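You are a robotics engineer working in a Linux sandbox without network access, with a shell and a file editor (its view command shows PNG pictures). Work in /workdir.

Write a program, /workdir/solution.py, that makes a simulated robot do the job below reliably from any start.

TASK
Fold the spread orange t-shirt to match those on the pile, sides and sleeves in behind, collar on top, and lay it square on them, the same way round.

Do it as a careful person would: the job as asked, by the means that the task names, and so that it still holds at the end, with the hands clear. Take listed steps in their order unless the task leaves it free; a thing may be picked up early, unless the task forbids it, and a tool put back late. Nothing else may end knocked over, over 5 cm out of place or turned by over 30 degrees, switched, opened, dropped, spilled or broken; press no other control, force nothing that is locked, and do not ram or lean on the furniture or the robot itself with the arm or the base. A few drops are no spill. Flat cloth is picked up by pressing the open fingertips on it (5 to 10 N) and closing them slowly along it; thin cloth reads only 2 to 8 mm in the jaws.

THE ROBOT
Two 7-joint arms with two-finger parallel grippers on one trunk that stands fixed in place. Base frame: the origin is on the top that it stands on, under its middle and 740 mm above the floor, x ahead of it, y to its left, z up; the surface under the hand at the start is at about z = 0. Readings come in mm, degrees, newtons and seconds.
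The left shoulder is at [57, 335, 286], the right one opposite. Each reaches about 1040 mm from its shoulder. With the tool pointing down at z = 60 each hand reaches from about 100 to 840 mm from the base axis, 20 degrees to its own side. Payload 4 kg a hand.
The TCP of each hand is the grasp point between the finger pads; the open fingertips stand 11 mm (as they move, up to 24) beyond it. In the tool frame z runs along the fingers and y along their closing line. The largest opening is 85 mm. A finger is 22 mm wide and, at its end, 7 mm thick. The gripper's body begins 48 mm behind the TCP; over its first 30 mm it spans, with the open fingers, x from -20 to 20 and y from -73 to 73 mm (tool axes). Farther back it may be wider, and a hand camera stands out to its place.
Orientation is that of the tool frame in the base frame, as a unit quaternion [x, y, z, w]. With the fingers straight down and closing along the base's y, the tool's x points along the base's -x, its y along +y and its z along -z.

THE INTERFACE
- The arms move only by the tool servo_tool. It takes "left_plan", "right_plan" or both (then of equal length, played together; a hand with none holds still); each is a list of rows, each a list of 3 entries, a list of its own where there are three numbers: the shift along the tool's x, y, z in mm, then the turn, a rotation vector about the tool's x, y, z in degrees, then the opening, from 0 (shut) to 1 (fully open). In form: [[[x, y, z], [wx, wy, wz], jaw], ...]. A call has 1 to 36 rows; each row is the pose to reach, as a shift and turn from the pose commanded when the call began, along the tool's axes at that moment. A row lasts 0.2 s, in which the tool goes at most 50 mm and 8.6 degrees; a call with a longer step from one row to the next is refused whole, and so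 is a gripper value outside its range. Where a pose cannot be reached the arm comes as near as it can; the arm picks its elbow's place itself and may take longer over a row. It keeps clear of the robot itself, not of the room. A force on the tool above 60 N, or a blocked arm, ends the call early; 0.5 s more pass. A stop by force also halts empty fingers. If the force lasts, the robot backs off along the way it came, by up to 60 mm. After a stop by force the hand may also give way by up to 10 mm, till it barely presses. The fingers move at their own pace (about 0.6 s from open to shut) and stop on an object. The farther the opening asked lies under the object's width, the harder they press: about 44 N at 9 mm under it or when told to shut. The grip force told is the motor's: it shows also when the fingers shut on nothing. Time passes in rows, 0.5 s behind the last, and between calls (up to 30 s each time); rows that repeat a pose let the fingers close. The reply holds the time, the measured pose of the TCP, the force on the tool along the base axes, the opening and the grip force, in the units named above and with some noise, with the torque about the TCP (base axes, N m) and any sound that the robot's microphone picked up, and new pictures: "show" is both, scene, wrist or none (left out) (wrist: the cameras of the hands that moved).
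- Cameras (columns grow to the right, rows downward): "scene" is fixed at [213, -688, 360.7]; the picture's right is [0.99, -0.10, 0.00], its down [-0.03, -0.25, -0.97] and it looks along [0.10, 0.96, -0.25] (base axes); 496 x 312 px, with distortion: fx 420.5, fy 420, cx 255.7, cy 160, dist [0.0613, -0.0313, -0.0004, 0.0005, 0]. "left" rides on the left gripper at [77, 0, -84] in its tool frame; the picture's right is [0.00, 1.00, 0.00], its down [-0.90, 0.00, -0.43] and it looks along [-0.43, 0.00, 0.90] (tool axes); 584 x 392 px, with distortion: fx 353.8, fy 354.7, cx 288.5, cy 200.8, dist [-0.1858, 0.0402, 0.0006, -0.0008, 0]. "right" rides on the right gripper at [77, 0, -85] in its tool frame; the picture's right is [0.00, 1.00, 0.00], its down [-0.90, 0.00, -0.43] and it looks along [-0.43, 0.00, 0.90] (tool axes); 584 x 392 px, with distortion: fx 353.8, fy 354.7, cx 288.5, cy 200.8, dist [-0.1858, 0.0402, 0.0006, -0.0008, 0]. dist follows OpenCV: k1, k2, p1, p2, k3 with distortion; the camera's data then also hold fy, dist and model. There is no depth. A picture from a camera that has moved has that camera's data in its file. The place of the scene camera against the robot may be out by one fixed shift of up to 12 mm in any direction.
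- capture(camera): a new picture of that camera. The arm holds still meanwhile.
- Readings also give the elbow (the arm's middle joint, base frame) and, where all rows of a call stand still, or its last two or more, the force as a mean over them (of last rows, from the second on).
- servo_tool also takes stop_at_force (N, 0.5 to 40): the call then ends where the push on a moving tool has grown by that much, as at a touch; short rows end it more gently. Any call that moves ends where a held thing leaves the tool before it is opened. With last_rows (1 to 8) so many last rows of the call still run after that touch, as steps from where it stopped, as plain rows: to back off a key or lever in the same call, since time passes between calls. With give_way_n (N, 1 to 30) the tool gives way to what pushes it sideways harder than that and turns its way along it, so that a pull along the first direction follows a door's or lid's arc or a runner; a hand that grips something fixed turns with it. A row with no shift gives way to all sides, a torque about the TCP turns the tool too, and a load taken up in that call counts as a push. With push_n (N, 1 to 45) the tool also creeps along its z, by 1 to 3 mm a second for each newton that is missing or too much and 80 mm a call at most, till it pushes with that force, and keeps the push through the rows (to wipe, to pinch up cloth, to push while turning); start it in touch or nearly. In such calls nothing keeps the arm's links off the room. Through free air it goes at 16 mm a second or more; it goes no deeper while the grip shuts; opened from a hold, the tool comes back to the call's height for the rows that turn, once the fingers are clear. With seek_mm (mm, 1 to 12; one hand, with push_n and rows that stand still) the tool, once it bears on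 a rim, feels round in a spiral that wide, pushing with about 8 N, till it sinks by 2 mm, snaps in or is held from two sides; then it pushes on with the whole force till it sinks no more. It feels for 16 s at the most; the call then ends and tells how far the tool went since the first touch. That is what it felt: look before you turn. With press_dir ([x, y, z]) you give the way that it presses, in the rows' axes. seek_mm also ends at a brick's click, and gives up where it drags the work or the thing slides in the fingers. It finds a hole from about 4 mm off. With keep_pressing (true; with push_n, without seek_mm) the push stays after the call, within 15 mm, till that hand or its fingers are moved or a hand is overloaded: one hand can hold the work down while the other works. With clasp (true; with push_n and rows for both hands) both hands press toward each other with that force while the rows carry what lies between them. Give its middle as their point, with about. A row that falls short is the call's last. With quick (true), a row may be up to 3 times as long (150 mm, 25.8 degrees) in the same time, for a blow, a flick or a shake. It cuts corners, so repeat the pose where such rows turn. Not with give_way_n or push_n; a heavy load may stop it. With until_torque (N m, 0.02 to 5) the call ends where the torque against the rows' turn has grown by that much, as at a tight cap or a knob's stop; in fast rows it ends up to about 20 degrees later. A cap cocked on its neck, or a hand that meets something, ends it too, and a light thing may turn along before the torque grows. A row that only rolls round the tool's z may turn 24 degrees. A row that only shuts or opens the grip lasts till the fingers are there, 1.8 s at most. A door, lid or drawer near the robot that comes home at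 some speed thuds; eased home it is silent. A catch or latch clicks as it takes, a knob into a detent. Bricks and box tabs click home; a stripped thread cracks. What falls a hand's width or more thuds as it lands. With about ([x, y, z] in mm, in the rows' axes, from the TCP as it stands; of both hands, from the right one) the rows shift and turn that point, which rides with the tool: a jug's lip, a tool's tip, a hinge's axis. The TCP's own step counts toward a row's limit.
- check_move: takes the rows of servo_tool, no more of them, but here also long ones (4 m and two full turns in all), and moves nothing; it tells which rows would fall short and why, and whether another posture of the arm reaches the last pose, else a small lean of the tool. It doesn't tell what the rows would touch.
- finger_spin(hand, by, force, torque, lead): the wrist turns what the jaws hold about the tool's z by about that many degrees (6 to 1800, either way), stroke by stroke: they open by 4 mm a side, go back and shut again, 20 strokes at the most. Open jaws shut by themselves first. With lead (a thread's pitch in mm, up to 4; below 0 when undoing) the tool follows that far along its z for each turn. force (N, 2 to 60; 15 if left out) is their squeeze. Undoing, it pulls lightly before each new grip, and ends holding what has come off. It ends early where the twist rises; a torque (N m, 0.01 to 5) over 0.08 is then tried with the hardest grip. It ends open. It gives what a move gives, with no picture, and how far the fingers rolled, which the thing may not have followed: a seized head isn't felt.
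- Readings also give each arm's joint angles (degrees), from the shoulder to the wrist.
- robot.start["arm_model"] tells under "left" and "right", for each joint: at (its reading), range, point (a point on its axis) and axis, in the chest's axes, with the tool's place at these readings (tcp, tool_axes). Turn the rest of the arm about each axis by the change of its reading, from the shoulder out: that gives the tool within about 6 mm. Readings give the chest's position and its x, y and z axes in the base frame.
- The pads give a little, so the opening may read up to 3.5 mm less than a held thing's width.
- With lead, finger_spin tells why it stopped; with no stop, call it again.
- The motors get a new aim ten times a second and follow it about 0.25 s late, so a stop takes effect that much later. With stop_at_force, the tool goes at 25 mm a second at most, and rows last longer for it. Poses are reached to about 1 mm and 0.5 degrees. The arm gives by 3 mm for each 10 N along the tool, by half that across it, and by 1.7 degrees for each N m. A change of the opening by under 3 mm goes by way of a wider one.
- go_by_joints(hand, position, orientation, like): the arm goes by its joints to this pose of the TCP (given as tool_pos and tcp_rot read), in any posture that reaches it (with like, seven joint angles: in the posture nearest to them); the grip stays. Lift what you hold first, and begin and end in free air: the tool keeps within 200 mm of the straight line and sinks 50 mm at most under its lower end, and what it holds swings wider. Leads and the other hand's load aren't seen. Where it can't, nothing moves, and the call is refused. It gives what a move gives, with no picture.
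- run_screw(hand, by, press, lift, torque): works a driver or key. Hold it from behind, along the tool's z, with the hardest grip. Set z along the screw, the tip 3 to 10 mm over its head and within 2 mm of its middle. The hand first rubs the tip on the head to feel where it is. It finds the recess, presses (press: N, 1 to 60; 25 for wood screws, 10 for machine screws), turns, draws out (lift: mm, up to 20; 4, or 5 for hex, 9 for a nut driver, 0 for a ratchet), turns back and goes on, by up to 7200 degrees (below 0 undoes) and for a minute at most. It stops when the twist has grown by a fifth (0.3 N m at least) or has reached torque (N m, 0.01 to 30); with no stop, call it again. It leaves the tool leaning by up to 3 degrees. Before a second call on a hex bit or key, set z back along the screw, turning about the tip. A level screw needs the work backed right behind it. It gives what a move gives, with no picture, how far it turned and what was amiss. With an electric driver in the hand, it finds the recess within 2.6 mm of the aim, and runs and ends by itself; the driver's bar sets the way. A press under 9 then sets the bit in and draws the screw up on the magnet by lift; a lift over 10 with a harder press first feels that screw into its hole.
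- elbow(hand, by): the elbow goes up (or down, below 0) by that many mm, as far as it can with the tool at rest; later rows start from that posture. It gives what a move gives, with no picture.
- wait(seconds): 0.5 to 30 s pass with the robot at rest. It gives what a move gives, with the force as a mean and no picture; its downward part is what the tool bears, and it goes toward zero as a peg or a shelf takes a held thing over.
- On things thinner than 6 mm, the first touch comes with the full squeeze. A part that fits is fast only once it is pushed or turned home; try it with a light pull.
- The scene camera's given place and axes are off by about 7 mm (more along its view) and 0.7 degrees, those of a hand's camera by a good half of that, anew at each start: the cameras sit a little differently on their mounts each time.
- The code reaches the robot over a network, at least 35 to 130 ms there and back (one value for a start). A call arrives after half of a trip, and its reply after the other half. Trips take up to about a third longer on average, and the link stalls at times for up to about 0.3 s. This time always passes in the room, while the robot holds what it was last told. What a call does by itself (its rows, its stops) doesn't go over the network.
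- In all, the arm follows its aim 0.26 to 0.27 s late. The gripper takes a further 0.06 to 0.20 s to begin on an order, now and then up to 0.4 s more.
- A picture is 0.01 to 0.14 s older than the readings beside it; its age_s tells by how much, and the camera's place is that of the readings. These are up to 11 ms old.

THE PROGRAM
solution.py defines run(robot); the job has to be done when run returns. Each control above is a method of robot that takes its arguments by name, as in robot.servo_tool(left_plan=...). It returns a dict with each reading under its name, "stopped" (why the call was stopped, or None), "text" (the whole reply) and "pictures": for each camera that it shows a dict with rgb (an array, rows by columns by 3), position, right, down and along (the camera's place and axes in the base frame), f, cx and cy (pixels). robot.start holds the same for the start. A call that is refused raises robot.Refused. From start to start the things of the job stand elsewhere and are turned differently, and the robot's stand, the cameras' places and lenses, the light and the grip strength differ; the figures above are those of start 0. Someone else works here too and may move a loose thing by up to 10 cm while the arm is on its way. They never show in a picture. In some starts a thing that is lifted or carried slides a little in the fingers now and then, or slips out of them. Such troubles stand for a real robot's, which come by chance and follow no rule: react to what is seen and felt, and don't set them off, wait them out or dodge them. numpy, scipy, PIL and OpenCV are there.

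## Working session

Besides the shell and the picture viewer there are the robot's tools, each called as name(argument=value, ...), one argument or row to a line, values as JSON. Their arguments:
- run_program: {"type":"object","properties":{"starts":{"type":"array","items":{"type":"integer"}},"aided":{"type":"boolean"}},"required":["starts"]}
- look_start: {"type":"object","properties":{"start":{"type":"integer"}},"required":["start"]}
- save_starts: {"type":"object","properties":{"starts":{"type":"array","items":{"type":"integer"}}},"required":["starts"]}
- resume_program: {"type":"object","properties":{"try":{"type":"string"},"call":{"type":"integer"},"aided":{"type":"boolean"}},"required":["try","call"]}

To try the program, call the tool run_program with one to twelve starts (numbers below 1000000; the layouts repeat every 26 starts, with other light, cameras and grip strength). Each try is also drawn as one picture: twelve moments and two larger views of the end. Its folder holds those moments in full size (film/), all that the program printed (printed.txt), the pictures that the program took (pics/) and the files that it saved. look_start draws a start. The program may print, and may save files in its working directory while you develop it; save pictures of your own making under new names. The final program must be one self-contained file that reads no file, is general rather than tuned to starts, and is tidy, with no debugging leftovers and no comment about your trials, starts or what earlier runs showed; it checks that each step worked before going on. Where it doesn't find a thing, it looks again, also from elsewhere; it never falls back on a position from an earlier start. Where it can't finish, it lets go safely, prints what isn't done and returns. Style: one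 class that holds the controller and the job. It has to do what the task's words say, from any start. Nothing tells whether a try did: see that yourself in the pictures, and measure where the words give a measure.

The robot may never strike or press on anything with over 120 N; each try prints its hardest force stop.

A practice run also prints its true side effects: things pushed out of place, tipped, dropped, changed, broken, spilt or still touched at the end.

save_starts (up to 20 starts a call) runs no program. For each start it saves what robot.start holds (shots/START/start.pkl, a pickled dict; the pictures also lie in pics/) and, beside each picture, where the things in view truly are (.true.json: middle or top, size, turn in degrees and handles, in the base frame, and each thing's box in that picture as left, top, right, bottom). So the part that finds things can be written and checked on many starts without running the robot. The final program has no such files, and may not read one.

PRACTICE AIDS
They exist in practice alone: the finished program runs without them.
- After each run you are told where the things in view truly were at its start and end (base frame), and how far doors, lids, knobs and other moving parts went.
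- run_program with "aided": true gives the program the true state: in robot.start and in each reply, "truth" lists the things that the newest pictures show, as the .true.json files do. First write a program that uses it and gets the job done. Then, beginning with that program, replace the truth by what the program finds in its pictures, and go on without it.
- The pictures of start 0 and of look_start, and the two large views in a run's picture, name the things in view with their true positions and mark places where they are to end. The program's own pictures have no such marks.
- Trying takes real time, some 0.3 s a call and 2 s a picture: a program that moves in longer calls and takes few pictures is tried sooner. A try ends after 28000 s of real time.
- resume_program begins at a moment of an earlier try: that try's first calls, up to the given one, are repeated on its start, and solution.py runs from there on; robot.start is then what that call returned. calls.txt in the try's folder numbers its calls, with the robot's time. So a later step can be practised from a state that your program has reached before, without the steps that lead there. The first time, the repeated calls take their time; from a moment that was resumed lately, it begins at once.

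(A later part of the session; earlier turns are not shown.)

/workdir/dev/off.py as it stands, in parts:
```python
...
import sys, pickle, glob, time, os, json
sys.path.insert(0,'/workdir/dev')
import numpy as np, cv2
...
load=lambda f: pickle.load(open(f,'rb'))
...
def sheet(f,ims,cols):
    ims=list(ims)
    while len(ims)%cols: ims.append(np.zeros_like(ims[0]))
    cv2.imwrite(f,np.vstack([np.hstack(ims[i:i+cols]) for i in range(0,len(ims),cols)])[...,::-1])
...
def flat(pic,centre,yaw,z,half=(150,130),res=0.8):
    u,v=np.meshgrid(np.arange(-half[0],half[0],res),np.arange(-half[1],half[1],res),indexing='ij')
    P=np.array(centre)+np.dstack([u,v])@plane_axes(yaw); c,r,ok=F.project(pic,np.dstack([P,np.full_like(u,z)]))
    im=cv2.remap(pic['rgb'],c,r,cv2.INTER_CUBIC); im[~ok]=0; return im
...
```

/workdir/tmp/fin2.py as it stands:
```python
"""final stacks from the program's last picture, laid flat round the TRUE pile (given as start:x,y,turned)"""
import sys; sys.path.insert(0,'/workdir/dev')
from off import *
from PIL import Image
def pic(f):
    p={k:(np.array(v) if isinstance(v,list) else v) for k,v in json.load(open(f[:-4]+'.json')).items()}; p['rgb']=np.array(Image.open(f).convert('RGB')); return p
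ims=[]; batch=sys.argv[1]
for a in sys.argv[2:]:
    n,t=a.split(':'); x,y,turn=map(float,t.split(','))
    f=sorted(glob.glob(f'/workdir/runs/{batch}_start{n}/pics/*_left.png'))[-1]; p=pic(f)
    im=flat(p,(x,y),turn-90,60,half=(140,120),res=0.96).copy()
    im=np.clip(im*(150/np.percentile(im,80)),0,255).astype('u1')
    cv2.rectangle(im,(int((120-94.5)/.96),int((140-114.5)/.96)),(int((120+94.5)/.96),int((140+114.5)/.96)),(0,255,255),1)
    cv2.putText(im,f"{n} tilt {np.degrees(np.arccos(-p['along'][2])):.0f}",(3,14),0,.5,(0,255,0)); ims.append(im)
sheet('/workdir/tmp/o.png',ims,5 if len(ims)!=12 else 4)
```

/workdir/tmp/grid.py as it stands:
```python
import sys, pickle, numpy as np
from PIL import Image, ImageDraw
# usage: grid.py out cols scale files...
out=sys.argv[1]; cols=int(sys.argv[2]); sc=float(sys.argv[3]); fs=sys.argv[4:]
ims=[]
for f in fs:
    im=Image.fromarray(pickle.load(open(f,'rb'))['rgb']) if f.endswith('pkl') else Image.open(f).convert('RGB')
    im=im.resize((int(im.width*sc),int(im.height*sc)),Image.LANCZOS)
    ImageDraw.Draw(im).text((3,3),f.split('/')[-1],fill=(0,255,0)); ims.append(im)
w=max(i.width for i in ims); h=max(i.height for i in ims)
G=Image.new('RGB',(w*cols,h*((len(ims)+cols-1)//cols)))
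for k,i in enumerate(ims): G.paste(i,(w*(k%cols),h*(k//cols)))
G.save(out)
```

run_program(
  starts=[13,14,15,16,17,18,19,20,21,22,23,24],
  aided=false,
)

```text
start 13: the program ran to its end; ended at 202 s after 96 calls; force stops 0; side effects: none; picture: runs/017_start13/film.png
truly, at the start (base frame, mm): orange t-shirt middle [317.0, 0.0, 2.0]; marker pack middle [470.0, -425.0, 10.0], turned -180.0 degrees; folded orange t-shirt middle [317.0, 334.0, 31.0], turned 118.0 degrees; mini eraser middle [320.0, -425.0, 10.0], turned 176.0 degrees; folded orange t-shirt middle [315.0, 346.0, 10.0], turned 116.0 degrees; brown mailer right inner wall middle [445.0, -521.0, 2.0], turned to 0.0 degrees (shut 90.0, open 0.0); brown mailer right wall top middle [445.0, -555.0, 2.0], turned to 0.0 degrees (shut 90.0, open 0.0); brown mailer right outer wall middle [445.0, -590.0, 2.0], turned to 0.0 degrees (shut 90.0, open 0.0); brown mailer right front ear middle [537.0, -598.0, 2.0], turned to -0.0 degrees (shut 90.0, open 0.0)
truly, at the end (base frame, mm): orange t-shirt middle [319.0, 337.0, 56.0]; marker pack middle [470.0, -425.0, 10.0], turned -180.0 degrees; mini eraser middle [320.0, -425.0, 10.0], turned 176.0 degrees; folded orange t-shirt middle [317.0, 334.0, 31.0], turned 118.0 degrees; folded orange t-shirt middle [315.0, 346.0, 10.0], turned 116.0 degrees; brown mailer right inner wall middle [445.0, -521.0, 2.0], turned to 0.0 degrees (shut 90.0, open 0.0); brown mailer right wall top middle [445.0, -555.0, 2.0], turned to 0.0 degrees (shut 90.0, open 0.0); magnet pack middle [215.0, -425.0, 9.0], turned -177.0 degrees; brown mailer right outer wall middle [445.0, -590.0, 2.0], turned to 0.0 degrees (shut 90.0, open 0.0);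 brown mailer right back ear middle [353.0, -598.0, 2.0], turned to 0.0 degrees (shut 90.0, open 0.0); brown mailer right front ear middle [537.0, -598.0, 2.0], turned to -0.0 degrees (shut 90.0, open 0.0)
truly, parts that move: brown mailer right inner wall turns from 90 (shut) to 0 (open) degrees: 0 at the start, 0 to 0 on the way, 0 at the end; brown mailer right wall top turns from 90 (shut) to 0 (open) degrees: 0 at the start, 0 to 0 on the way, 0 at the end; brown mailer right outer wall turns from 90 (shut) to 0 (open) degrees: 0 at the start, 0 to 0 on the way, 0 at the end; brown mailer right front ear turns from 90 (shut) to 0 (open) degrees: -0 at the start, -0 to -0 on the way, -0 at the end; brown mailer right back ear turns from 90 (shut) to 0 (open) degrees: 0 at the start, 0 to 0 on the way, 0 at the end; brown mailer right lid wing turns from 90 (shut) to 0 (open) degrees: 0 at the start, 0 to 0 on the way, 0 at the end

start 14: the program ran to its end; ended at 187 s after 95 calls; force stops 0; side effects: none; picture: runs/017_start14/film.png
truly, at the start (base frame, mm): orange t-shirt middle [304.0, 59.0, 2.0]; folded orange t-shirt middle [414.0, 472.0, 31.0], turned 86.0 degrees; folded orange t-shirt middle [416.0, 485.0, 10.0], turned 83.0 degrees; marker pack middle [470.0, -325.0, 10.0], turned -180.0 degrees; mini eraser middle [320.0, -325.0, 10.0], turned 176.0 degrees; brown mailer right inner wall middle [445.0, -421.0, 2.0], turned to 0.0 degrees (shut 90.0, open 0.0)
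truly, at the end (base frame, mm): orange t-shirt middle [429.0, 469.0, 55.0]; marker pack middle [470.0, -325.0, 10.0], turned -180.0 degrees; brown mailer right inner wall middle [445.0, -421.0, 2.0], turned to 0.0 degrees (shut 90.0, open 0.0); mini eraser middle [320.0, -325.0, 10.0], turned 176.0 degrees; brown mailer right wall top middle [445.0, -455.0, 2.0], turned to 0.0 degrees (shut 90.0, open 0.0); folded orange t-shirt middle [414.0, 472.0, 31.0], turned 86.0 degrees; brown mailer right outer wall middle [445.0, -490.0, 2.0], turned to 0.0 degrees (shut 90.0, open 0.0); folded orange t-shirt middle [416.0, 485.0, 10.0], turned 83.0 degrees; brown mailer right back ear middle [353.0, -498.0, 2.0], turned to 0.0 degrees (shut 90.0, open 0.0); brown mailer right front ear middle [537.0, -498.0, 2.0], turned to -0.0 degrees (shut 90.0, open 0.0); magnet pack middle [215.0, -325.0, 9.0], turned -177.0 degrees; brown mailer right lid wing middle [260.0, -510.0, 2.0], turned to 0.0 degrees (shut 90.0, open 0.0); brown mailer middle [445.0, -620.0, 2.0], turned 90.0 degrees; brown mailer back wall middle [352.0, -620.0, 2.0], turned to -0.0 degrees (shut 90.0, open 0.0); brown mailer front wall middle [538.0, -620.0, 2.0], turned to 0.0 degrees (shut 90.0, open 0.0)
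truly, parts that move: brown mailer right inner wall turns from 90 (shut) to 0 (open) degrees: 0 at the start, 0 to 0 on the way, 0 at the end; brown mailer right wall top turns from 90 (shut) to 0 (open) degrees: 0 at the start, 0 to 0 on the way, 0 at the end; brown mailer right back ear turns from 90 (shut) to 0 (open) degrees: 0 at the start, 0 to 0 on the way, 0 at the end; brown mailer right lid wing turns from 90 (shut) to 0 (open) degrees: 0 at the start, 0 to 0 on the way, 0 at the end; brown mailer right outer wall turns from 90 (shut) to 0 (open) degrees: 0 at the start, 0 to 0 on the way, 0 at the end; brown mailer right front ear turns from 90 (shut) to 0 (open) degrees: -0 at the start, -0 to -0 on the way, -0 at the end; brown mailer back wall turns from 90 (shut) to 0 (open) degrees: -0 at the start, -0 to -0 on the way, -0 at the end; brown mailer front wall turns from 90 (shut) to 0 (open) degrees: 0 at the start, 0 to 0 on the way, 0 at the end

start 15: the program ran to its end; ended at 200 s after 96 calls; force stops 0; side effects: none; picture: runs/017_start15/film.png
truly, at the start (base frame, mm): orange t-shirt middle [268.0, 40.0, 2.0]; folded orange t-shirt middle [312.0, 453.0, 31.0], turned 97.0 degrees; marker pack middle [420.0, -375.0, 10.0], turned -180.0 degrees; folded orange t-shirt middle [310.0, 457.0, 10.0], turned 95.0 degrees; mini eraser middle [270.0, -375.0, 10.0], turned 176.0 degrees; brown mailer right inner wall middle [395.0, -471.0, 2.0], turned to 0.0 degrees (shut 90.0, open 0.0); magnet pack middle [165.0, -375.0, 9.0], turned -177.0 degrees
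truly, at the end (base frame, mm): orange t-shirt middle [318.0, 455.0, 55.0]; marker pack middle [420.0, -375.0, 10.0], turned -180.0 degrees; folded orange t-shirt middle [312.0, 453.0, 31.0], turned 97.0 degrees; brown mailer right inner wall middle [395.0, -471.0, 2.0], turned to 0.0 degrees (shut 90.0, open 0.0); mini eraser middle [270.0, -375.0, 10.0], turned 176.0 degrees; brown mailer right wall top middle [395.0, -505.0, 2.0], turned to 0.0 degrees (shut 90.0, open 0.0); folded orange t-shirt middle [310.0, 457.0, 10.0], turned 95.0 degrees; brown mailer right outer wall middle [395.0, -540.0, 2.0], turned to 0.0 degrees (shut 90.0, open 0.0); brown mailer right front ear middle [487.0, -548.0, 2.0], turned to -0.0 degrees (shut 90.0, open 0.0); brown mailer right back ear middle [303.0, -548.0, 2.0], turned to 0.0 degrees (shut 90.0, open 0.0); magnet pack middle [165.0, -375.0, 9.0], turned -177.0 degrees
truly, parts that move: brown mailer right inner wall turns from 90 (shut) to 0 (open) degrees: 0 at the start, 0 to 0 on the way, 0 at the end; brown mailer right wall top turns from 90 (shut) to 0 (open) degrees: 0 at the start, 0 to 0 on the way, 0 at the end; brown mailer right back ear turns from 90 (shut) to 0 (open) degrees: 0 at the start, 0 to 0 on the way, 0 at the end; brown mailer right lid wing turns from 90 (shut) to 0 (open) degrees: 0 at the start, 0 to 0 on the way, 0 at the end; brown mailer right outer wall turns from 90 (shut) to 0 (open) degrees: 0 at the start, 0 to 0 on the way, 0 at the end; brown mailer right front ear turns from 90 (shut) to 0 (open) degrees: -0 at the start, -0 to -0 on the way, -0 at the end

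start 16: the program ran to its end; ended at 211 s after 100 calls; force stops 0; side effects: none; picture: runs/017_start16/film.png
truly, at the start (base frame, mm): orange t-shirt middle [293.0, -12.0, 2.0]; folded orange t-shirt middle [269.0, 449.0, 31.0], turned 93.0 degrees; folded orange t-shirt middle [269.0, 456.0, 10.0], turned 90.0 degrees; marker pack middle [420.0, -375.0, 10.0], turned -180.0 degrees; mini eraser middle [270.0, -375.0, 10.0], turned 176.0 degrees
truly, at the end (base frame, mm): orange t-shirt middle [271.0, 450.0, 56.0]; marker pack middle [420.0, -375.0, 10.0], turned -180.0 degrees; folded orange t-shirt middle [269.0, 449.0, 31.0], turned 93.0 degrees; brown mailer right inner wall middle [395.0, -471.0, 2.0], turned to 0.0 degrees (shut 90.0, open 0.0); mini eraser middle [270.0, -375.0, 10.0], turned 176.0 degrees; brown mailer right wall top middle [395.0, -505.0, 2.0], turned to 0.0 degrees (shut 90.0, open 0.0); folded orange t-shirt middle [269.0, 456.0, 10.0], turned 90.0 degrees; brown mailer right outer wall middle [395.0, -540.0, 2.0], turned to 0.0 degrees (shut 90.0, open 0.0); brown mailer right front ear middle [487.0, -547.0, 2.0], turned to -0.0 degrees (shut 90.0, open 0.0); brown mailer right back ear middle [304.0, -547.0, 2.0], turned to 0.0 degrees (shut 90.0, open 0.0); magnet pack middle [165.0, -375.0, 9.0], turned -177.0 degrees
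truly, parts that move: brown mailer right inner wall turns from 90 (shut) to 0 (open) degrees: 0 at the start, 0 to 0 on the way, 0 at the end; brown mailer right wall top turns from 90 (shut) to 0 (open) degrees: 0 at the start, 0 to 0 on the way, 0 at the end; brown mailer right back ear turns from 90 (shut) to 0 (open) degrees: 0 at the start, 0 to 0 on the way, 0 at the end; brown mailer right lid wing turns from 90 (shut) to 0 (open) degrees: 0 at the start, 0 to 0 on the way, 0 at the end; brown mailer right outer wall turns from 90 (shut) to 0 (open) degrees: 0 at the start, 0 to 0 on the way, 0 at the end; brown mailer right front ear turns from 90 (shut) to 0 (open) degrees: -0 at the start, -0 to -0 on the way, -0 at the end; brown mailer lid turns from 90 (shut) to 0 (open) degrees: -0 at the start, -0 to -0 on the way, -0 at the end; brown mailer back wall turns from 90 (shut) to 0 (open) degrees: -0 at the start, -0 to -0 on the way, -0 at the end

start 17: the program ran to its end; ended at 202 s after 94 calls; force stops 0; side effects: none; picture: runs/017_start17/film.png
truly, at the start (base frame, mm): orange t-shirt middle [251.0, 31.0, 2.0]; folded orange t-shirt middle [363.0, 382.0, 31.0], turned 75.0 degrees; folded orange t-shirt middle [368.0, 390.0, 10.0], turned 72.0 degrees; marker pack middle [420.0, -375.0, 10.0], turned -180.0 degrees; mini eraser middle [270.0, -375.0, 10.0], turned 176.0 degrees; brown mailer right inner wall middle [395.0, -471.0, 2.0], turned to 0.0 degrees (shut 90.0, open 0.0)
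truly, at the end (base frame, mm): orange t-shirt middle [362.0, 380.0, 55.0]; marker pack middle [420.0, -375.0, 10.0], turned -180.0 degrees; folded orange t-shirt middle [363.0, 382.0, 31.0], turned 75.0 degrees; brown mailer right inner wall middle [395.0, -471.0, 2.0], turned to 0.0 degrees (shut 90.0, open 0.0); mini eraser middle [270.0, -375.0, 10.0], turned 176.0 degrees; brown mailer right wall top middle [395.0, -505.0, 2.0], turned to 0.0 degrees (shut 90.0, open 0.0); folded orange t-shirt middle [368.0, 390.0, 10.0], turned 72.0 degrees; brown mailer right outer wall middle [395.0, -540.0, 2.0], turned to 0.0 degrees (shut 90.0, open 0.0); brown mailer right front ear middle [487.0, -547.0, 2.0], turned to -0.0 degrees (shut 90.0, open 0.0); brown mailer right back ear middle [304.0, -547.0, 2.0], turned to 0.0 degrees (shut 90.0, open 0.0); magnet pack middle [165.0, -375.0, 9.0], turned -177.0 degrees
truly, parts that move: brown mailer right inner wall turns from 90 (shut) to 0 (open) degrees: 0 at the start, 0 to 0 on the way, 0 at the end; brown mailer right wall top turns from 90 (shut) to 0 (open) degrees: 0 at the start, 0 to 0 on the way, 0 at the end; brown mailer right back ear turns from 90 (shut) to 0 (open) degrees: 0 at the start, 0 to 0 on the way, 0 at the end; brown mailer right lid wing turns from 90 (shut) to 0 (open) degrees: 0 at the start, 0 to 0 on the way, 0 at the end; brown mailer right outer wall turns from 90 (shut) to 0 (open) degrees: 0 at the start, 0 to 0 on the way, 0 at the end; brown mailer right front ear turns from 90 (shut) to 0 (open) degrees: -0 at the start, -0 to -0 on the way, -0 at the end

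start 18: the program ran to its end; ended at 200 s after 96 calls; force stops 0; side effects: none; picture: runs/017_start18/film.png
truly, at the start (base frame, mm): orange t-shirt middle [331.0, 12.0, 2.0]; marker pack middle [470.0, -425.0, 10.0], turned -180.0 degrees; mini eraser middle [320.0, -425.0, 10.0], turned 176.0 degrees; folded orange t-shirt middle [306.0, 353.0, 31.0], turned 104.0 degrees; brown mailer right inner wall middle [445.0, -521.0, 2.0], turned to 0.0 degrees (shut 90.0, open 0.0); folded orange t-shirt middle [304.0, 355.0, 10.0], turned 102.0 degrees; brown mailer right wall top middle [445.0, -555.0, 2.0], turned to 0.0 degrees (shut 90.0, open 0.0); magnet pack middle [215.0, -425.0, 9.0], turned -177.0 degrees; brown mailer right outer wall middle [445.0, -590.0, 2.0], turned to 0.0 degrees (shut 90.0, open 0.0); brown mailer right front ear middle [537.0, -598.0, 2.0], turned to -0.0 degrees (shut 90.0, open 0.0)
truly, at the end (base frame, mm): orange t-shirt middle [321.0, 361.0, 55.0]; marker pack middle [470.0, -425.0, 10.0], turned -180.0 degrees; mini eraser middle [320.0, -425.0, 10.0], turned 176.0 degrees; folded orange t-shirt middle [311.0, 360.0, 31.0], turned 105.0 degrees; folded orange t-shirt middle [305.0, 357.0, 10.0], turned 102.0 degrees; brown mailer right inner wall middle [445.0, -521.0, 2.0], turned to 0.0 degrees (shut 90.0, open 0.0); brown mailer right wall top middle [445.0, -555.0, 2.0], turned to 0.0 degrees (shut 90.0, open 0.0); magnet pack middle [215.0, -425.0, 9.0], turned -177.0 degrees; brown mailer right outer wall middle [445.0, -590.0, 2.0], turned to 0.0 degrees (shut 90.0, open 0.0); brown mailer right back ear middle [353.0, -598.0, 2.0], turned to 0.0 degrees (shut 90.0, open 0.0);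 brown mailer right front ear middle [537.0, -598.0, 2.0], turned to -0.0 degrees (shut 90.0, open 0.0)
truly, parts that move: brown mailer right inner wall turns from 90 (shut) to 0 (open) degrees: 0 at the start, 0 to 0 on the way, 0 at the end; brown mailer right wall top turns from 90 (shut) to 0 (open) degrees: 0 at the start, 0 to 0 on the way, 0 at the end; brown mailer right outer wall turns from 90 (shut) to 0 (open) degrees: 0 at the start, 0 to 0 on the way, 0 at the end; brown mailer right front ear turns from 90 (shut) to 0 (open) degrees: -0 at the start, -0 to -0 on the way, -0 at the end; brown mailer right back ear turns from 90 (shut) to 0 (open) degrees: 0 at the start, 0 to 0 on the way, 0 at the end; brown mailer right lid wing turns from 90 (shut) to 0 (open) degrees: 0 at the start, 0 to 0 on the way, 0 at the end

start 19: the program ran to its end; ended at 274 s after 116 calls; force stops 0; side effects: none; picture: runs/017_start19/film.png
truly, at the start (base frame, mm): orange t-shirt middle [299.0, 25.0, 2.0]; folded orange t-shirt middle [362.0, 387.0, 31.0], turned 88.0 degrees; folded orange t-shirt middle [363.0, 398.0, 10.0], turned 86.0 degrees; marker pack middle [470.0, -375.0, 10.0], turned -180.0 degrees; mini eraser middle [320.0, -375.0, 10.0], turned 176.0 degrees; magnet pack middle [215.0, -375.0, 9.0], turned -177.0 degrees; brown mailer right inner wall middle [445.0, -471.0, 2.0], turned to 0.0 degrees (shut 90.0, open 0.0); brown mailer right wall top middle [445.0, -505.0, 2.0], turned to 0.0 degrees (shut 90.0, open 0.0)
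truly, at the end (base frame, mm): orange t-shirt middle [361.0, 392.0, 58.0]; marker pack middle [470.0, -375.0, 10.0], turned -180.0 degrees; mini eraser middle [320.0, -375.0, 10.0], turned 176.0 degrees; folded orange t-shirt middle [361.0, 387.0, 31.0], turned 89.0 degrees; brown mailer right inner wall middle [445.0, -471.0, 2.0], turned to 0.0 degrees (shut 90.0, open 0.0); brown mailer right wall top middle [445.0, -505.0, 2.0], turned to 0.0 degrees (shut 90.0, open 0.0); folded orange t-shirt middle [362.0, 397.0, 10.0], turned 86.0 degrees; brown mailer right outer wall middle [445.0, -540.0, 2.0], turned to 0.0 degrees (shut 90.0, open 0.0); magnet pack middle [215.0, -375.0, 9.0], turned -177.0 degrees; brown mailer right back ear middle [354.0, -547.0, 2.0], turned to 0.0 degrees (shut 90.0, open 0.0); brown mailer right front ear middle [537.0, -547.0, 2.0], turned to -0.0 degrees (shut 90.0, open 0.0); brown mailer right lid wing middle [260.0, -559.0, 2.0], turned to 0.0 degrees (shut 90.0, open 0.0)
truly, parts that move: brown mailer right inner wall turns from 90 (shut) to 0 (open) degrees: 0 at the start, 0 to 0 on the way, 0 at the end; brown mailer right wall top turns from 90 (shut) to 0 (open) degrees: 0 at the start, 0 to 0 on the way, 0 at the end; brown mailer right back ear turns from 90 (shut) to 0 (open) degrees: 0 at the start, 0 to 0 on the way, 0 at the end; brown mailer right lid wing turns from 90 (shut) to 0 (open) degrees: 0 at the start, 0 to 0 on the way, 0 at the end; brown mailer right outer wall turns from 90 (shut) to 0 (open) degrees: 0 at the start, 0 to 0 on the way, 0 at the end; brown mailer right front ear turns from 90 (shut) to 0 (open) degrees: -0 at the start, -0 to -0 on the way, -0 at the end

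start 20: the program ran to its end; ended at 198 s after 95 calls; force stops 0; side effects: none; picture: runs/017_start20/film.png
truly, at the start (base frame, mm): orange t-shirt middle [261.0, -27.0, 2.0]; marker pack middle [420.0, -375.0, 10.0], turned -180.0 degrees; folded orange t-shirt middle [316.0, 478.0, 31.0], turned 87.0 degrees; mini eraser middle [270.0, -375.0, 10.0], turned 176.0 degrees; folded orange t-shirt middle [318.0, 490.0, 10.0], turned 84.0 degrees
truly, at the end (base frame, mm): orange t-shirt middle [320.0, 476.0, 56.0]; marker pack middle [420.0, -375.0, 10.0], turned -180.0 degrees; folded orange t-shirt middle [316.0, 478.0, 31.0], turned 87.0 degrees; brown mailer right inner wall middle [395.0, -471.0, 2.0], turned to 0.0 degrees (shut 90.0, open 0.0); mini eraser middle [270.0, -375.0, 10.0], turned 176.0 degrees; brown mailer right wall top middle [395.0, -505.0, 2.0], turned to 0.0 degrees (shut 90.0, open 0.0); folded orange t-shirt middle [318.0, 490.0, 10.0], turned 84.0 degrees; brown mailer right outer wall middle [395.0, -540.0, 2.0], turned to 0.0 degrees (shut 90.0, open 0.0); brown mailer right front ear middle [487.0, -548.0, 2.0], turned to -0.0 degrees (shut 90.0, open 0.0); brown mailer right back ear middle [303.0, -548.0, 2.0], turned to 0.0 degrees (shut 90.0, open 0.0); magnet pack middle [165.0, -375.0, 9.0], turned -177.0 degrees
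truly, parts that move: brown mailer right inner wall turns from 90 (shut) to 0 (open) degrees: 0 at the start, 0 to 0 on the way, 0 at the end; brown mailer right lid wing turns from 90 (shut) to 0 (open) degrees: 0 at the start, 0 to 0 on the way, 0 at the end; brown mailer right back ear turns from 90 (shut) to 0 (open) degrees: 0 at the start, 0 to 0 on the way, 0 at the end; brown mailer right wall top turns from 90 (shut) to 0 (open) degrees: 0 at the start, 0 to 0 on the way, 0 at the end; brown mailer right outer wall turns from 90 (shut) to 0 (open) degrees: 0 at the start, 0 to 0 on the way, 0 at the end; brown mailer right front ear turns from 90 (shut) to 0 (open) degrees: -0 at the start, -0 to -0 on the way, -0 at the end; brown mailer lid turns from 90 (shut) to 0 (open) degrees: -0 at the start, -0 to -0 on the way, -0 at the end; brown mailer tuck flap turns from 90 (shut) to 0 (open) degrees: -0 at the start, -0 to -0 on the way, -0 at the end

start 21: the program ran to its end; ended at 208 s after 96 calls; force stops 0; side effects: none; picture: runs/017_start21/film.png
truly, at the start (base frame, mm): orange t-shirt middle [320.0, -14.0, 2.0]; marker pack middle [470.0, -375.0, 10.0], turned -180.0 degrees; mini eraser middle [320.0, -375.0, 10.0], turned 176.0 degrees; brown mailer right inner wall middle [445.0, -471.0, 2.0], turned to 0.0 degrees (shut 90.0, open 0.0); folded orange t-shirt middle [341.0, 411.0, 31.0], turned 100.0 degrees; brown mailer right wall top middle [445.0, -505.0, 2.0], turned to 0.0 degrees (shut 90.0, open 0.0); folded orange t-shirt middle [339.0, 412.0, 10.0], turned 98.0 degrees; magnet pack middle [215.0, -375.0, 9.0], turned -177.0 degrees; brown mailer right outer wall middle [445.0, -540.0, 2.0], turned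 to 0.0 degrees (shut 90.0, open 0.0); brown mailer right front ear middle [537.0, -548.0, 2.0], turned to -0.0 degrees (shut 90.0, open 0.0)
truly, at the end (base frame, mm): orange t-shirt middle [351.0, 410.0, 56.0]; marker pack middle [470.0, -375.0, 10.0], turned -180.0 degrees; mini eraser middle [320.0, -375.0, 10.0], turned 176.0 degrees; folded orange t-shirt middle [341.0, 411.0, 31.0], turned 100.0 degrees; brown mailer right inner wall middle [445.0, -471.0, 2.0], turned to 0.0 degrees (shut 90.0, open 0.0); brown mailer right wall top middle [445.0, -505.0, 2.0], turned to 0.0 degrees (shut 90.0, open 0.0); folded orange t-shirt middle [339.0, 412.0, 10.0], turned 98.0 degrees; brown mailer right outer wall middle [445.0, -540.0, 2.0], turned to 0.0 degrees (shut 90.0, open 0.0); magnet pack middle [215.0, -375.0, 9.0], turned -177.0 degrees; brown mailer right back ear middle [353.0, -548.0, 2.0], turned to 0.0 degrees (shut 90.0, open 0.0); brown mailer right front ear middle [537.0, -548.0, 2.0], turned to -0.0 degrees (shut 90.0, open 0.0); brown mailer right lid wing middle [260.0, -560.0, 2.0], turned to 0.0 degrees (shut 90.0, open 0.0)
truly, parts that move: brown mailer right inner wall turns from 90 (shut) to 0 (open) degrees: 0 at the start, 0 to 0 on the way, 0 at the end; brown mailer right wall top turns from 90 (shut) to 0 (open) degrees: 0 at the start, 0 to 0 on the way, 0 at the end; brown mailer right outer wall turns from 90 (shut) to 0 (open) degrees: 0 at the start, 0 to 0 on the way, 0 at the end; brown mailer right front ear turns from 90 (shut) to 0 (open) degrees: -0 at the start, -0 to -0 on the way, -0 at the end; brown mailer right back ear turns from 90 (shut) to 0 (open) degrees: 0 at the start, 0 to 0 on the way, 0 at the end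; brown mailer right lid wing turns from 90 (shut) to 0 (open) degrees: 0 at the start, 0 to 0 on the way, 0 at the end; brown mailer lid turns from 90 (shut) to 0 (open) degrees: -0 at the start, -0 to -0 on the way, -0 at the end; brown mailer back wall turns from 90 (shut) to 0 (open) degrees: -0 at the start, -0 to -0 on the way, -0 at the end

start 22: the program ran to its end; ended at 198 s after 96 calls; force stops 0; side effects: none; picture: runs/017_start22/film.png
truly, at the start (base frame, mm): orange t-shirt middle [289.0, -8.0, 2.0]; folded orange t-shirt middle [374.0, 346.0, 31.0], turned 111.0 degrees; folded orange t-shirt middle [372.0, 353.0, 10.0], turned 108.0 degrees; marker pack middle [420.0, -375.0, 10.0], turned -180.0 degrees; mini eraser middle [270.0, -375.0, 10.0], turned 176.0 degrees; brown mailer right inner wall middle [395.0, -471.0, 2.0], turned to 0.0 degrees (shut 90.0, open 0.0)
truly, at the end (base frame, mm): orange t-shirt middle [375.0, 350.0, 56.0]; marker pack middle [420.0, -375.0, 10.0], turned -180.0 degrees; brown mailer right inner wall middle [395.0, -471.0, 2.0], turned to 0.0 degrees (shut 90.0, open 0.0); folded orange t-shirt middle [374.0, 346.0, 31.0], turned 111.0 degrees; mini eraser middle [270.0, -375.0, 10.0], turned 176.0 degrees; brown mailer right wall top middle [395.0, -505.0, 2.0], turned to 0.0 degrees (shut 90.0, open 0.0); folded orange t-shirt middle [372.0, 353.0, 10.0], turned 108.0 degrees; brown mailer right outer wall middle [395.0, -540.0, 2.0], turned to 0.0 degrees (shut 90.0, open 0.0); brown mailer right front ear middle [487.0, -548.0, 2.0], turned to -0.0 degrees (shut 90.0, open 0.0); brown mailer right back ear middle [303.0, -548.0, 2.0], turned to 0.0 degrees (shut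 90.0, open 0.0); magnet pack middle [165.0, -375.0, 9.0], turned -177.0 degrees
truly, parts that move: brown mailer right inner wall turns from 90 (shut) to 0 (open) degrees: 0 at the start, 0 to 0 on the way, 0 at the end; brown mailer right wall top turns from 90 (shut) to 0 (open) degrees: 0 at the start, 0 to 0 on the way, 0 at the end; brown mailer right back ear turns from 90 (shut) to 0 (open) degrees: 0 at the start, 0 to 0 on the way, 0 at the end; brown mailer right lid wing turns from 90 (shut) to 0 (open) degrees: 0 at the start, 0 to 0 on the way, 0 at the end; brown mailer right outer wall turns from 90 (shut) to 0 (open) degrees: 0 at the start, 0 to 0 on the way, 0 at the end; brown mailer right front ear turns from 90 (shut) to 0 (open) degrees: -0 at the start, -0 to -0 on the way, -0 at the end; brown mailer lid turns from 90 (shut) to 0 (open) degrees: -0 at the start, -0 to -0 on the way, -0 at the end; brown mailer back wall turns from 90 (shut) to 0 (open) degrees: -0 at the start, -0 to -0 on the way, -0 at the end

start 23: the program ran to its end; ended at 198 s after 94 calls; force stops 0; side effects: none; picture: runs/017_start23/film.png
truly, at the start (base frame, mm): orange t-shirt middle [330.0, -4.0, 2.0]; marker pack middle [470.0, -375.0, 10.0], turned -180.0 degrees; folded orange t-shirt middle [405.0, 447.0, 31.0], turned 60.0 degrees; folded orange t-shirt middle [412.0, 449.0, 10.0], turned 57.0 degrees; mini eraser middle [320.0, -375.0, 10.0], turned 176.0 degrees; brown mailer right inner wall middle [445.0, -471.0, 2.0], turned to 0.0 degrees (shut 90.0, open 0.0); magnet pack middle [215.0, -375.0, 9.0], turned -177.0 degrees
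truly, at the end (base frame, mm): orange t-shirt middle [411.0, 447.0, 56.0]; marker pack middle [470.0, -375.0, 10.0], turned -180.0 degrees; mini eraser middle [320.0, -375.0, 10.0], turned 176.0 degrees; brown mailer right inner wall middle [445.0, -471.0, 2.0], turned to 0.0 degrees (shut 90.0, open 0.0); folded orange t-shirt middle [405.0, 447.0, 31.0], turned 60.0 degrees; brown mailer right wall top middle [445.0, -505.0, 2.0], turned to 0.0 degrees (shut 90.0, open 0.0); folded orange t-shirt middle [412.0, 449.0, 10.0], turned 57.0 degrees; brown mailer right outer wall middle [445.0, -540.0, 2.0], turned to 0.0 degrees (shut 90.0, open 0.0); magnet pack middle [215.0, -375.0, 9.0], turned -177.0 degrees; brown mailer right back ear middle [354.0, -547.0, 2.0], turned to 0.0 degrees (shut 90.0, open 0.0); brown mailer right front ear middle [537.0, -547.0, 2.0], turned to -0.0 degrees (shut 90.0, open 0.0); brown mailer right lid wing middle [260.0, -559.0, 2.0], turned to 0.0 degrees (shut 90.0, open 0.0)
truly, parts that move: brown mailer right inner wall turns from 90 (shut) to 0 (open) degrees: 0 at the start, 0 to 0 on the way, 0 at the end; brown mailer right wall top turns from 90 (shut) to 0 (open) degrees: 0 at the start, 0 to 0 on the way, 0 at the end; brown mailer right back ear turns from 90 (shut) to 0 (open) degrees: 0 at the start, 0 to 0 on the way, 0 at the end; brown mailer right lid wing turns from 90 (shut) to 0 (open) degrees: 0 at the start, 0 to 0 on the way, 0 at the end; brown mailer right outer wall turns from 90 (shut) to 0 (open) degrees: 0 at the start, 0 to 0 on the way, 0 at the end; brown mailer right front ear turns from 90 (shut) to 0 (open) degrees: -0 at the start, -0 to -0 on the way, -0 at the end; brown mailer lid turns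 from 90 (shut) to 0 (open) degrees: -0 at the start, -0 to -0 on the way, -0 at the end

start 24: the program ran to its end; ended at 248 s after 115 calls; force stops 0; side effects: none; picture: runs/017_start24/film.png
truly, at the start (base frame, mm): orange t-shirt middle [300.0, 58.0, 2.0]; marker pack middle [470.0, -325.0, 10.0], turned -180.0 degrees; folded orange t-shirt middle [356.0, 476.0, 31.0], turned 90.0 degrees; mini eraser middle [320.0, -325.0, 10.0], turned 176.0 degrees; folded orange t-shirt middle [357.0, 485.0, 10.0], turned 87.0 degrees; magnet pack middle [215.0, -325.0, 9.0], turned -177.0 degrees; brown mailer right inner wall middle [445.0, -421.0, 2.0], turned to 0.0 degrees (shut 90.0, open 0.0); brown mailer right wall top middle [445.0, -455.0, 2.0], turned to 0.0 degrees (shut 90.0, open 0.0)
truly, at the end (base frame, mm): orange t-shirt middle [358.0, 478.0, 55.0]; marker pack middle [470.0, -325.0, 10.0], turned -180.0 degrees; brown mailer right inner wall middle [445.0, -421.0, 2.0], turned to 0.0 degrees (shut 90.0, open 0.0); mini eraser middle [320.0, -325.0, 10.0], turned 176.0 degrees; brown mailer right wall top middle [445.0, -455.0, 2.0], turned to 0.0 degrees (shut 90.0, open 0.0); folded orange t-shirt middle [355.0, 476.0, 31.0], turned 90.0 degrees; brown mailer right outer wall middle [445.0, -490.0, 2.0], turned to 0.0 degrees (shut 90.0, open 0.0); brown mailer right back ear middle [353.0, -497.0, 2.0], turned to 0.0 degrees (shut 90.0, open 0.0); folded orange t-shirt middle [357.0, 485.0, 10.0], turned 87.0 degrees; brown mailer right front ear middle [537.0, -497.0, 2.0], turned to -0.0 degrees (shut 90.0, open 0.0); magnet pack middle [215.0, -325.0, 9.0], turned -177.0 degrees; brown mailer right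 lid wing middle [260.0, -509.0, 2.0], turned to 0.0 degrees (shut 90.0, open 0.0); brown mailer middle [445.0, -620.0, 2.0], turned 90.0 degrees; brown mailer back wall middle [352.0, -620.0, 2.0], turned to -0.0 degrees (shut 90.0, open 0.0); brown mailer front wall middle [538.0, -620.0, 2.0], turned to 0.0 degrees (shut 90.0, open 0.0)
truly, parts that move: brown mailer right inner wall turns from 90 (shut) to 0 (open) degrees: 0 at the start, 0 to 0 on the way, 0 at the end; brown mailer right wall top turns from 90 (shut) to 0 (open) degrees: 0 at the start, 0 to 0 on the way, 0 at the end; brown mailer right lid wing turns from 90 (shut) to 0 (open) degrees: 0 at the start, 0 to 0 on the way, 0 at the end; brown mailer right back ear turns from 90 (shut) to 0 (open) degrees: 0 at the start, 0 to 0 on the way, 0 at the end; brown mailer right outer wall turns from 90 (shut) to 0 (open) degrees: 0 at the start, 0 to 0 on the way, 0 at the end; brown mailer right front ear turns from 90 (shut) to 0 (open) degrees: -0 at the start, -0 to -0 on the way, -0 at the end; brown mailer back wall turns from 90 (shut) to 0 (open) degrees: -0 at the start, -0 to -0 on the way, -0 at the end; brown mailer front wall turns from 90 (shut) to 0 (open) degrees: 0 at the start, 0 to 0 on the way, 0 at the end
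```

```bash
cd /workdir; for r in runs/017_*; do echo "$r: [$(cat $r/printed.txt | tr '\n' ' ' | cut -c1-200)]"; done; python3 tmp/fin2.py 017 13:317,334,118 14:414,472,86 15:312,453,97 16:269,449,93 17:363,382,75 18:311,360,105 19:361,387,89 20:316,478,87 21:341,411,100 22:374,346,111 23:405,447,60 24:355,476,90
```

```text
runs/017_start13: []
runs/017_start14: []
runs/017_start15: []
runs/017_start16: []
runs/017_start17: []
runs/017_start18: []
runs/017_start19: []
runs/017_start20: []
runs/017_start21: []
runs/017_start22: []
runs/017_start23: []
runs/017_start24: []
```

View /workdir/tmp/o.png

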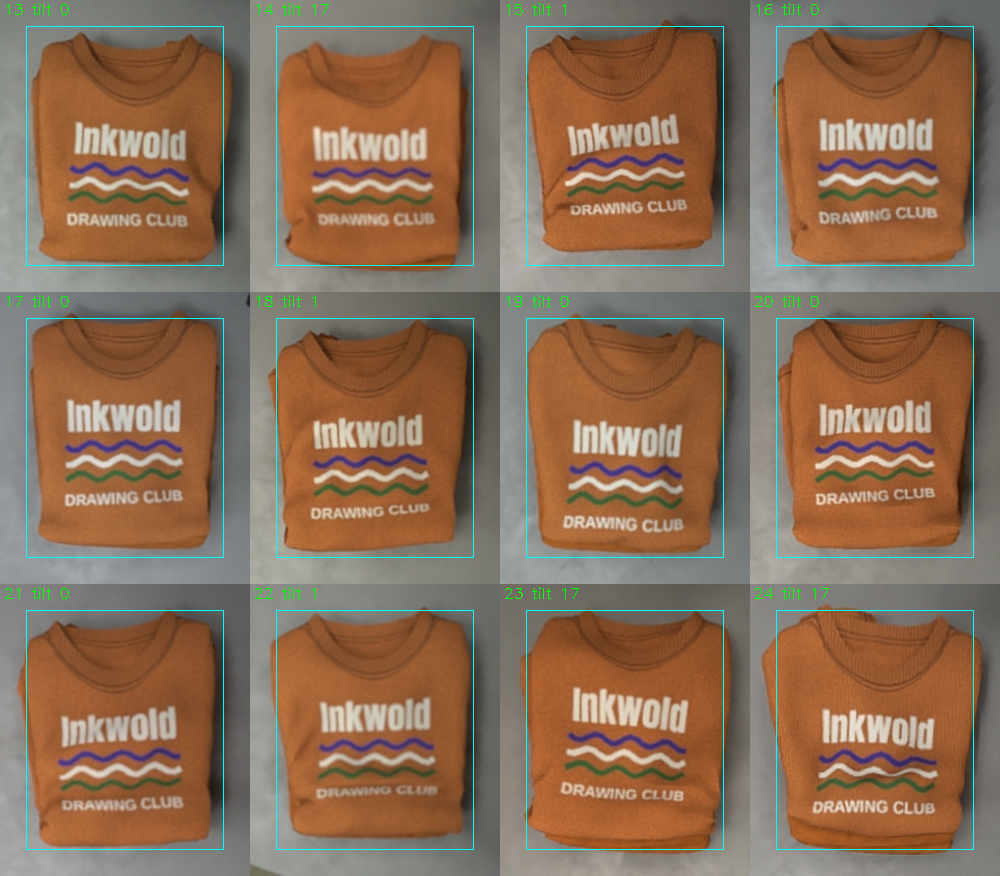

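```bash
cd /workdir; for s in 19 24; do echo == $s; ls runs/017_start$s/pics/*.png | sed 's/.*\///' | tr '\n' ' '; echo; done; ls runs/017_start18/pics/*.png | sed 's/.*\///' | tr '\n' ' '
python3 tmp/grid.py tmp/g.png 4 0.55 $(ls runs/017_start19/pics/*_left.png | tail -8) $(ls runs/017_start24/pics/*_left.png | tail -8)
```

```text
== 19
000_left.png 000_right.png 000_scene.png 002_left.png 003_right.png 007_left.png 008_right.png 011_left.png 012_right.png 029_left.png 030_right.png 033_right.png 034_left.png 051_left.png 052_right.png 056_left.png 057_right.png 076_left.png 079_left.png 091_left.png 095_left.png 096_right.png 113_left.png 119_left.png 139_left.png 145_left.png 
== 24
000_left.png 000_right.png 000_scene.png 004_left.png 005_right.png 009_left.png 010_right.png 013_left.png 014_right.png 031_left.png 032_right.png 035_right.png 036_left.png 052_left.png 053_right.png 057_left.png 058_right.png 076_left.png 078_left.png 090_left.png 094_left.png 095_right.png 113_left.png 118_left.png 136_left.png 141_left.png 
000_left.png 000_right.png 000_scene.png 002_left.png 003_right.png 007_left.png 008_right.png 011_left.png 012_right.png 029_left.png 030_right.png 033_right.png 034_left.png 051_left.png 052_right.png 056_left.png 057_right.png 075_left.png 077_left.png 092_left.png 096_left.png 097_right.png 114_left.png 120_left.png 
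```

View /workdir/tmp/g.png

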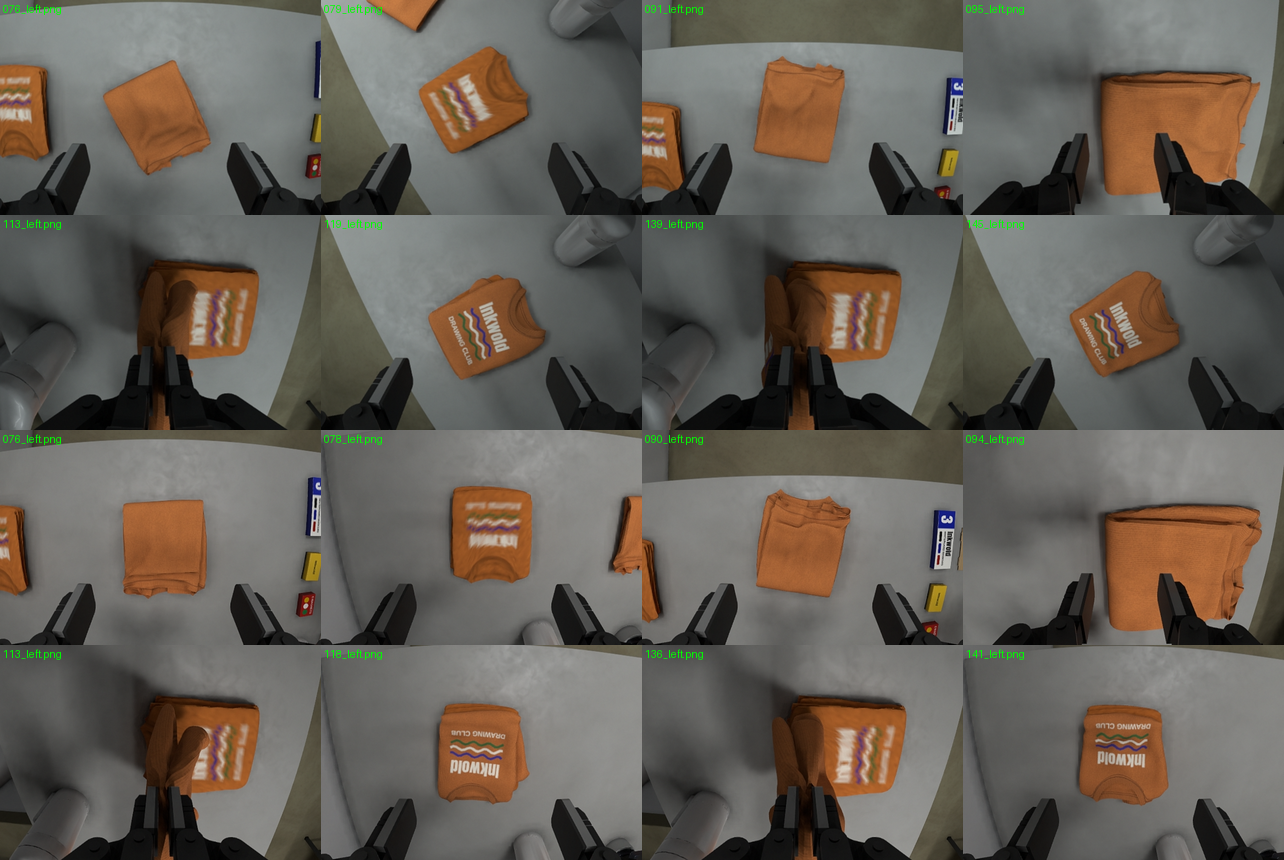

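```bash
cd /workdir; cat > tmp/fl.py <<'EOF'
import sys; sys.path.insert(0,'/workdir/dev')
from off import *
from PIL import Image
def pic(f):
    p={k:(np.array(v) if isinstance(v,list) else v) for k,v in json.load(open(f[:-4]+'.json')).items()}; p['rgb']=np.array(Image.open(f).convert('RGB')); return p
ims=[]
for n,(x,y,turn),ks in ((19,(361,387,89),((79,42),(119,60),(145,60))),(24,(355,476,90),((78,42),(118,60),(141,60)))):
  for k,z in ks:
    p=pic(f'/workdir/runs/017_start{n}/pics/{k:03d}_left.png')
    im=flat(p,(x,y),turn-90,z,half=(150,140),res=0.7).copy()
    im=np.clip(im*(150/np.percentile(im,80)),0,255).astype('u1')
    cv2.rectangle(im,(int((140-94.5)/.7),int((150-114.5)/.7)),(int((140+94.5)/.7),int((150+114.5)/.7)),(0,255,255),1)
    cv2.putText(im,f"{n} pic {k}",(3,14),0,.5,(0,255,0)); ims.append(im)
sheet('/workdir/tmp/o.png',ims,3)
EOF
python3 tmp/fl.py; sed -n 96,122p runs/017_start24/calls.txt | tr '\n' ';'
```

```text
96 201.3 s go_by_joints;97 204.2 s go_by_joints;98 209.0 s servo_tool;99 210.8 s servo_tool;100 211.9 s servo_tool;101 212.9 s servo_tool;102 214.7 s servo_tool;103 216.7 s servo_tool;104 218.2 s servo_tool;105 219.2 s servo_tool;106 221.0 s servo_tool;107 223.0 s servo_tool;108 224.6 s servo_tool;109 228.3 s servo_tool;110 230.6 s servo_tool;111 230.6 s capture;112 235.6 s servo_tool;113 243.2 s servo_tool;114 248.0 s servo_tool;115 248.1 s capture;
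```

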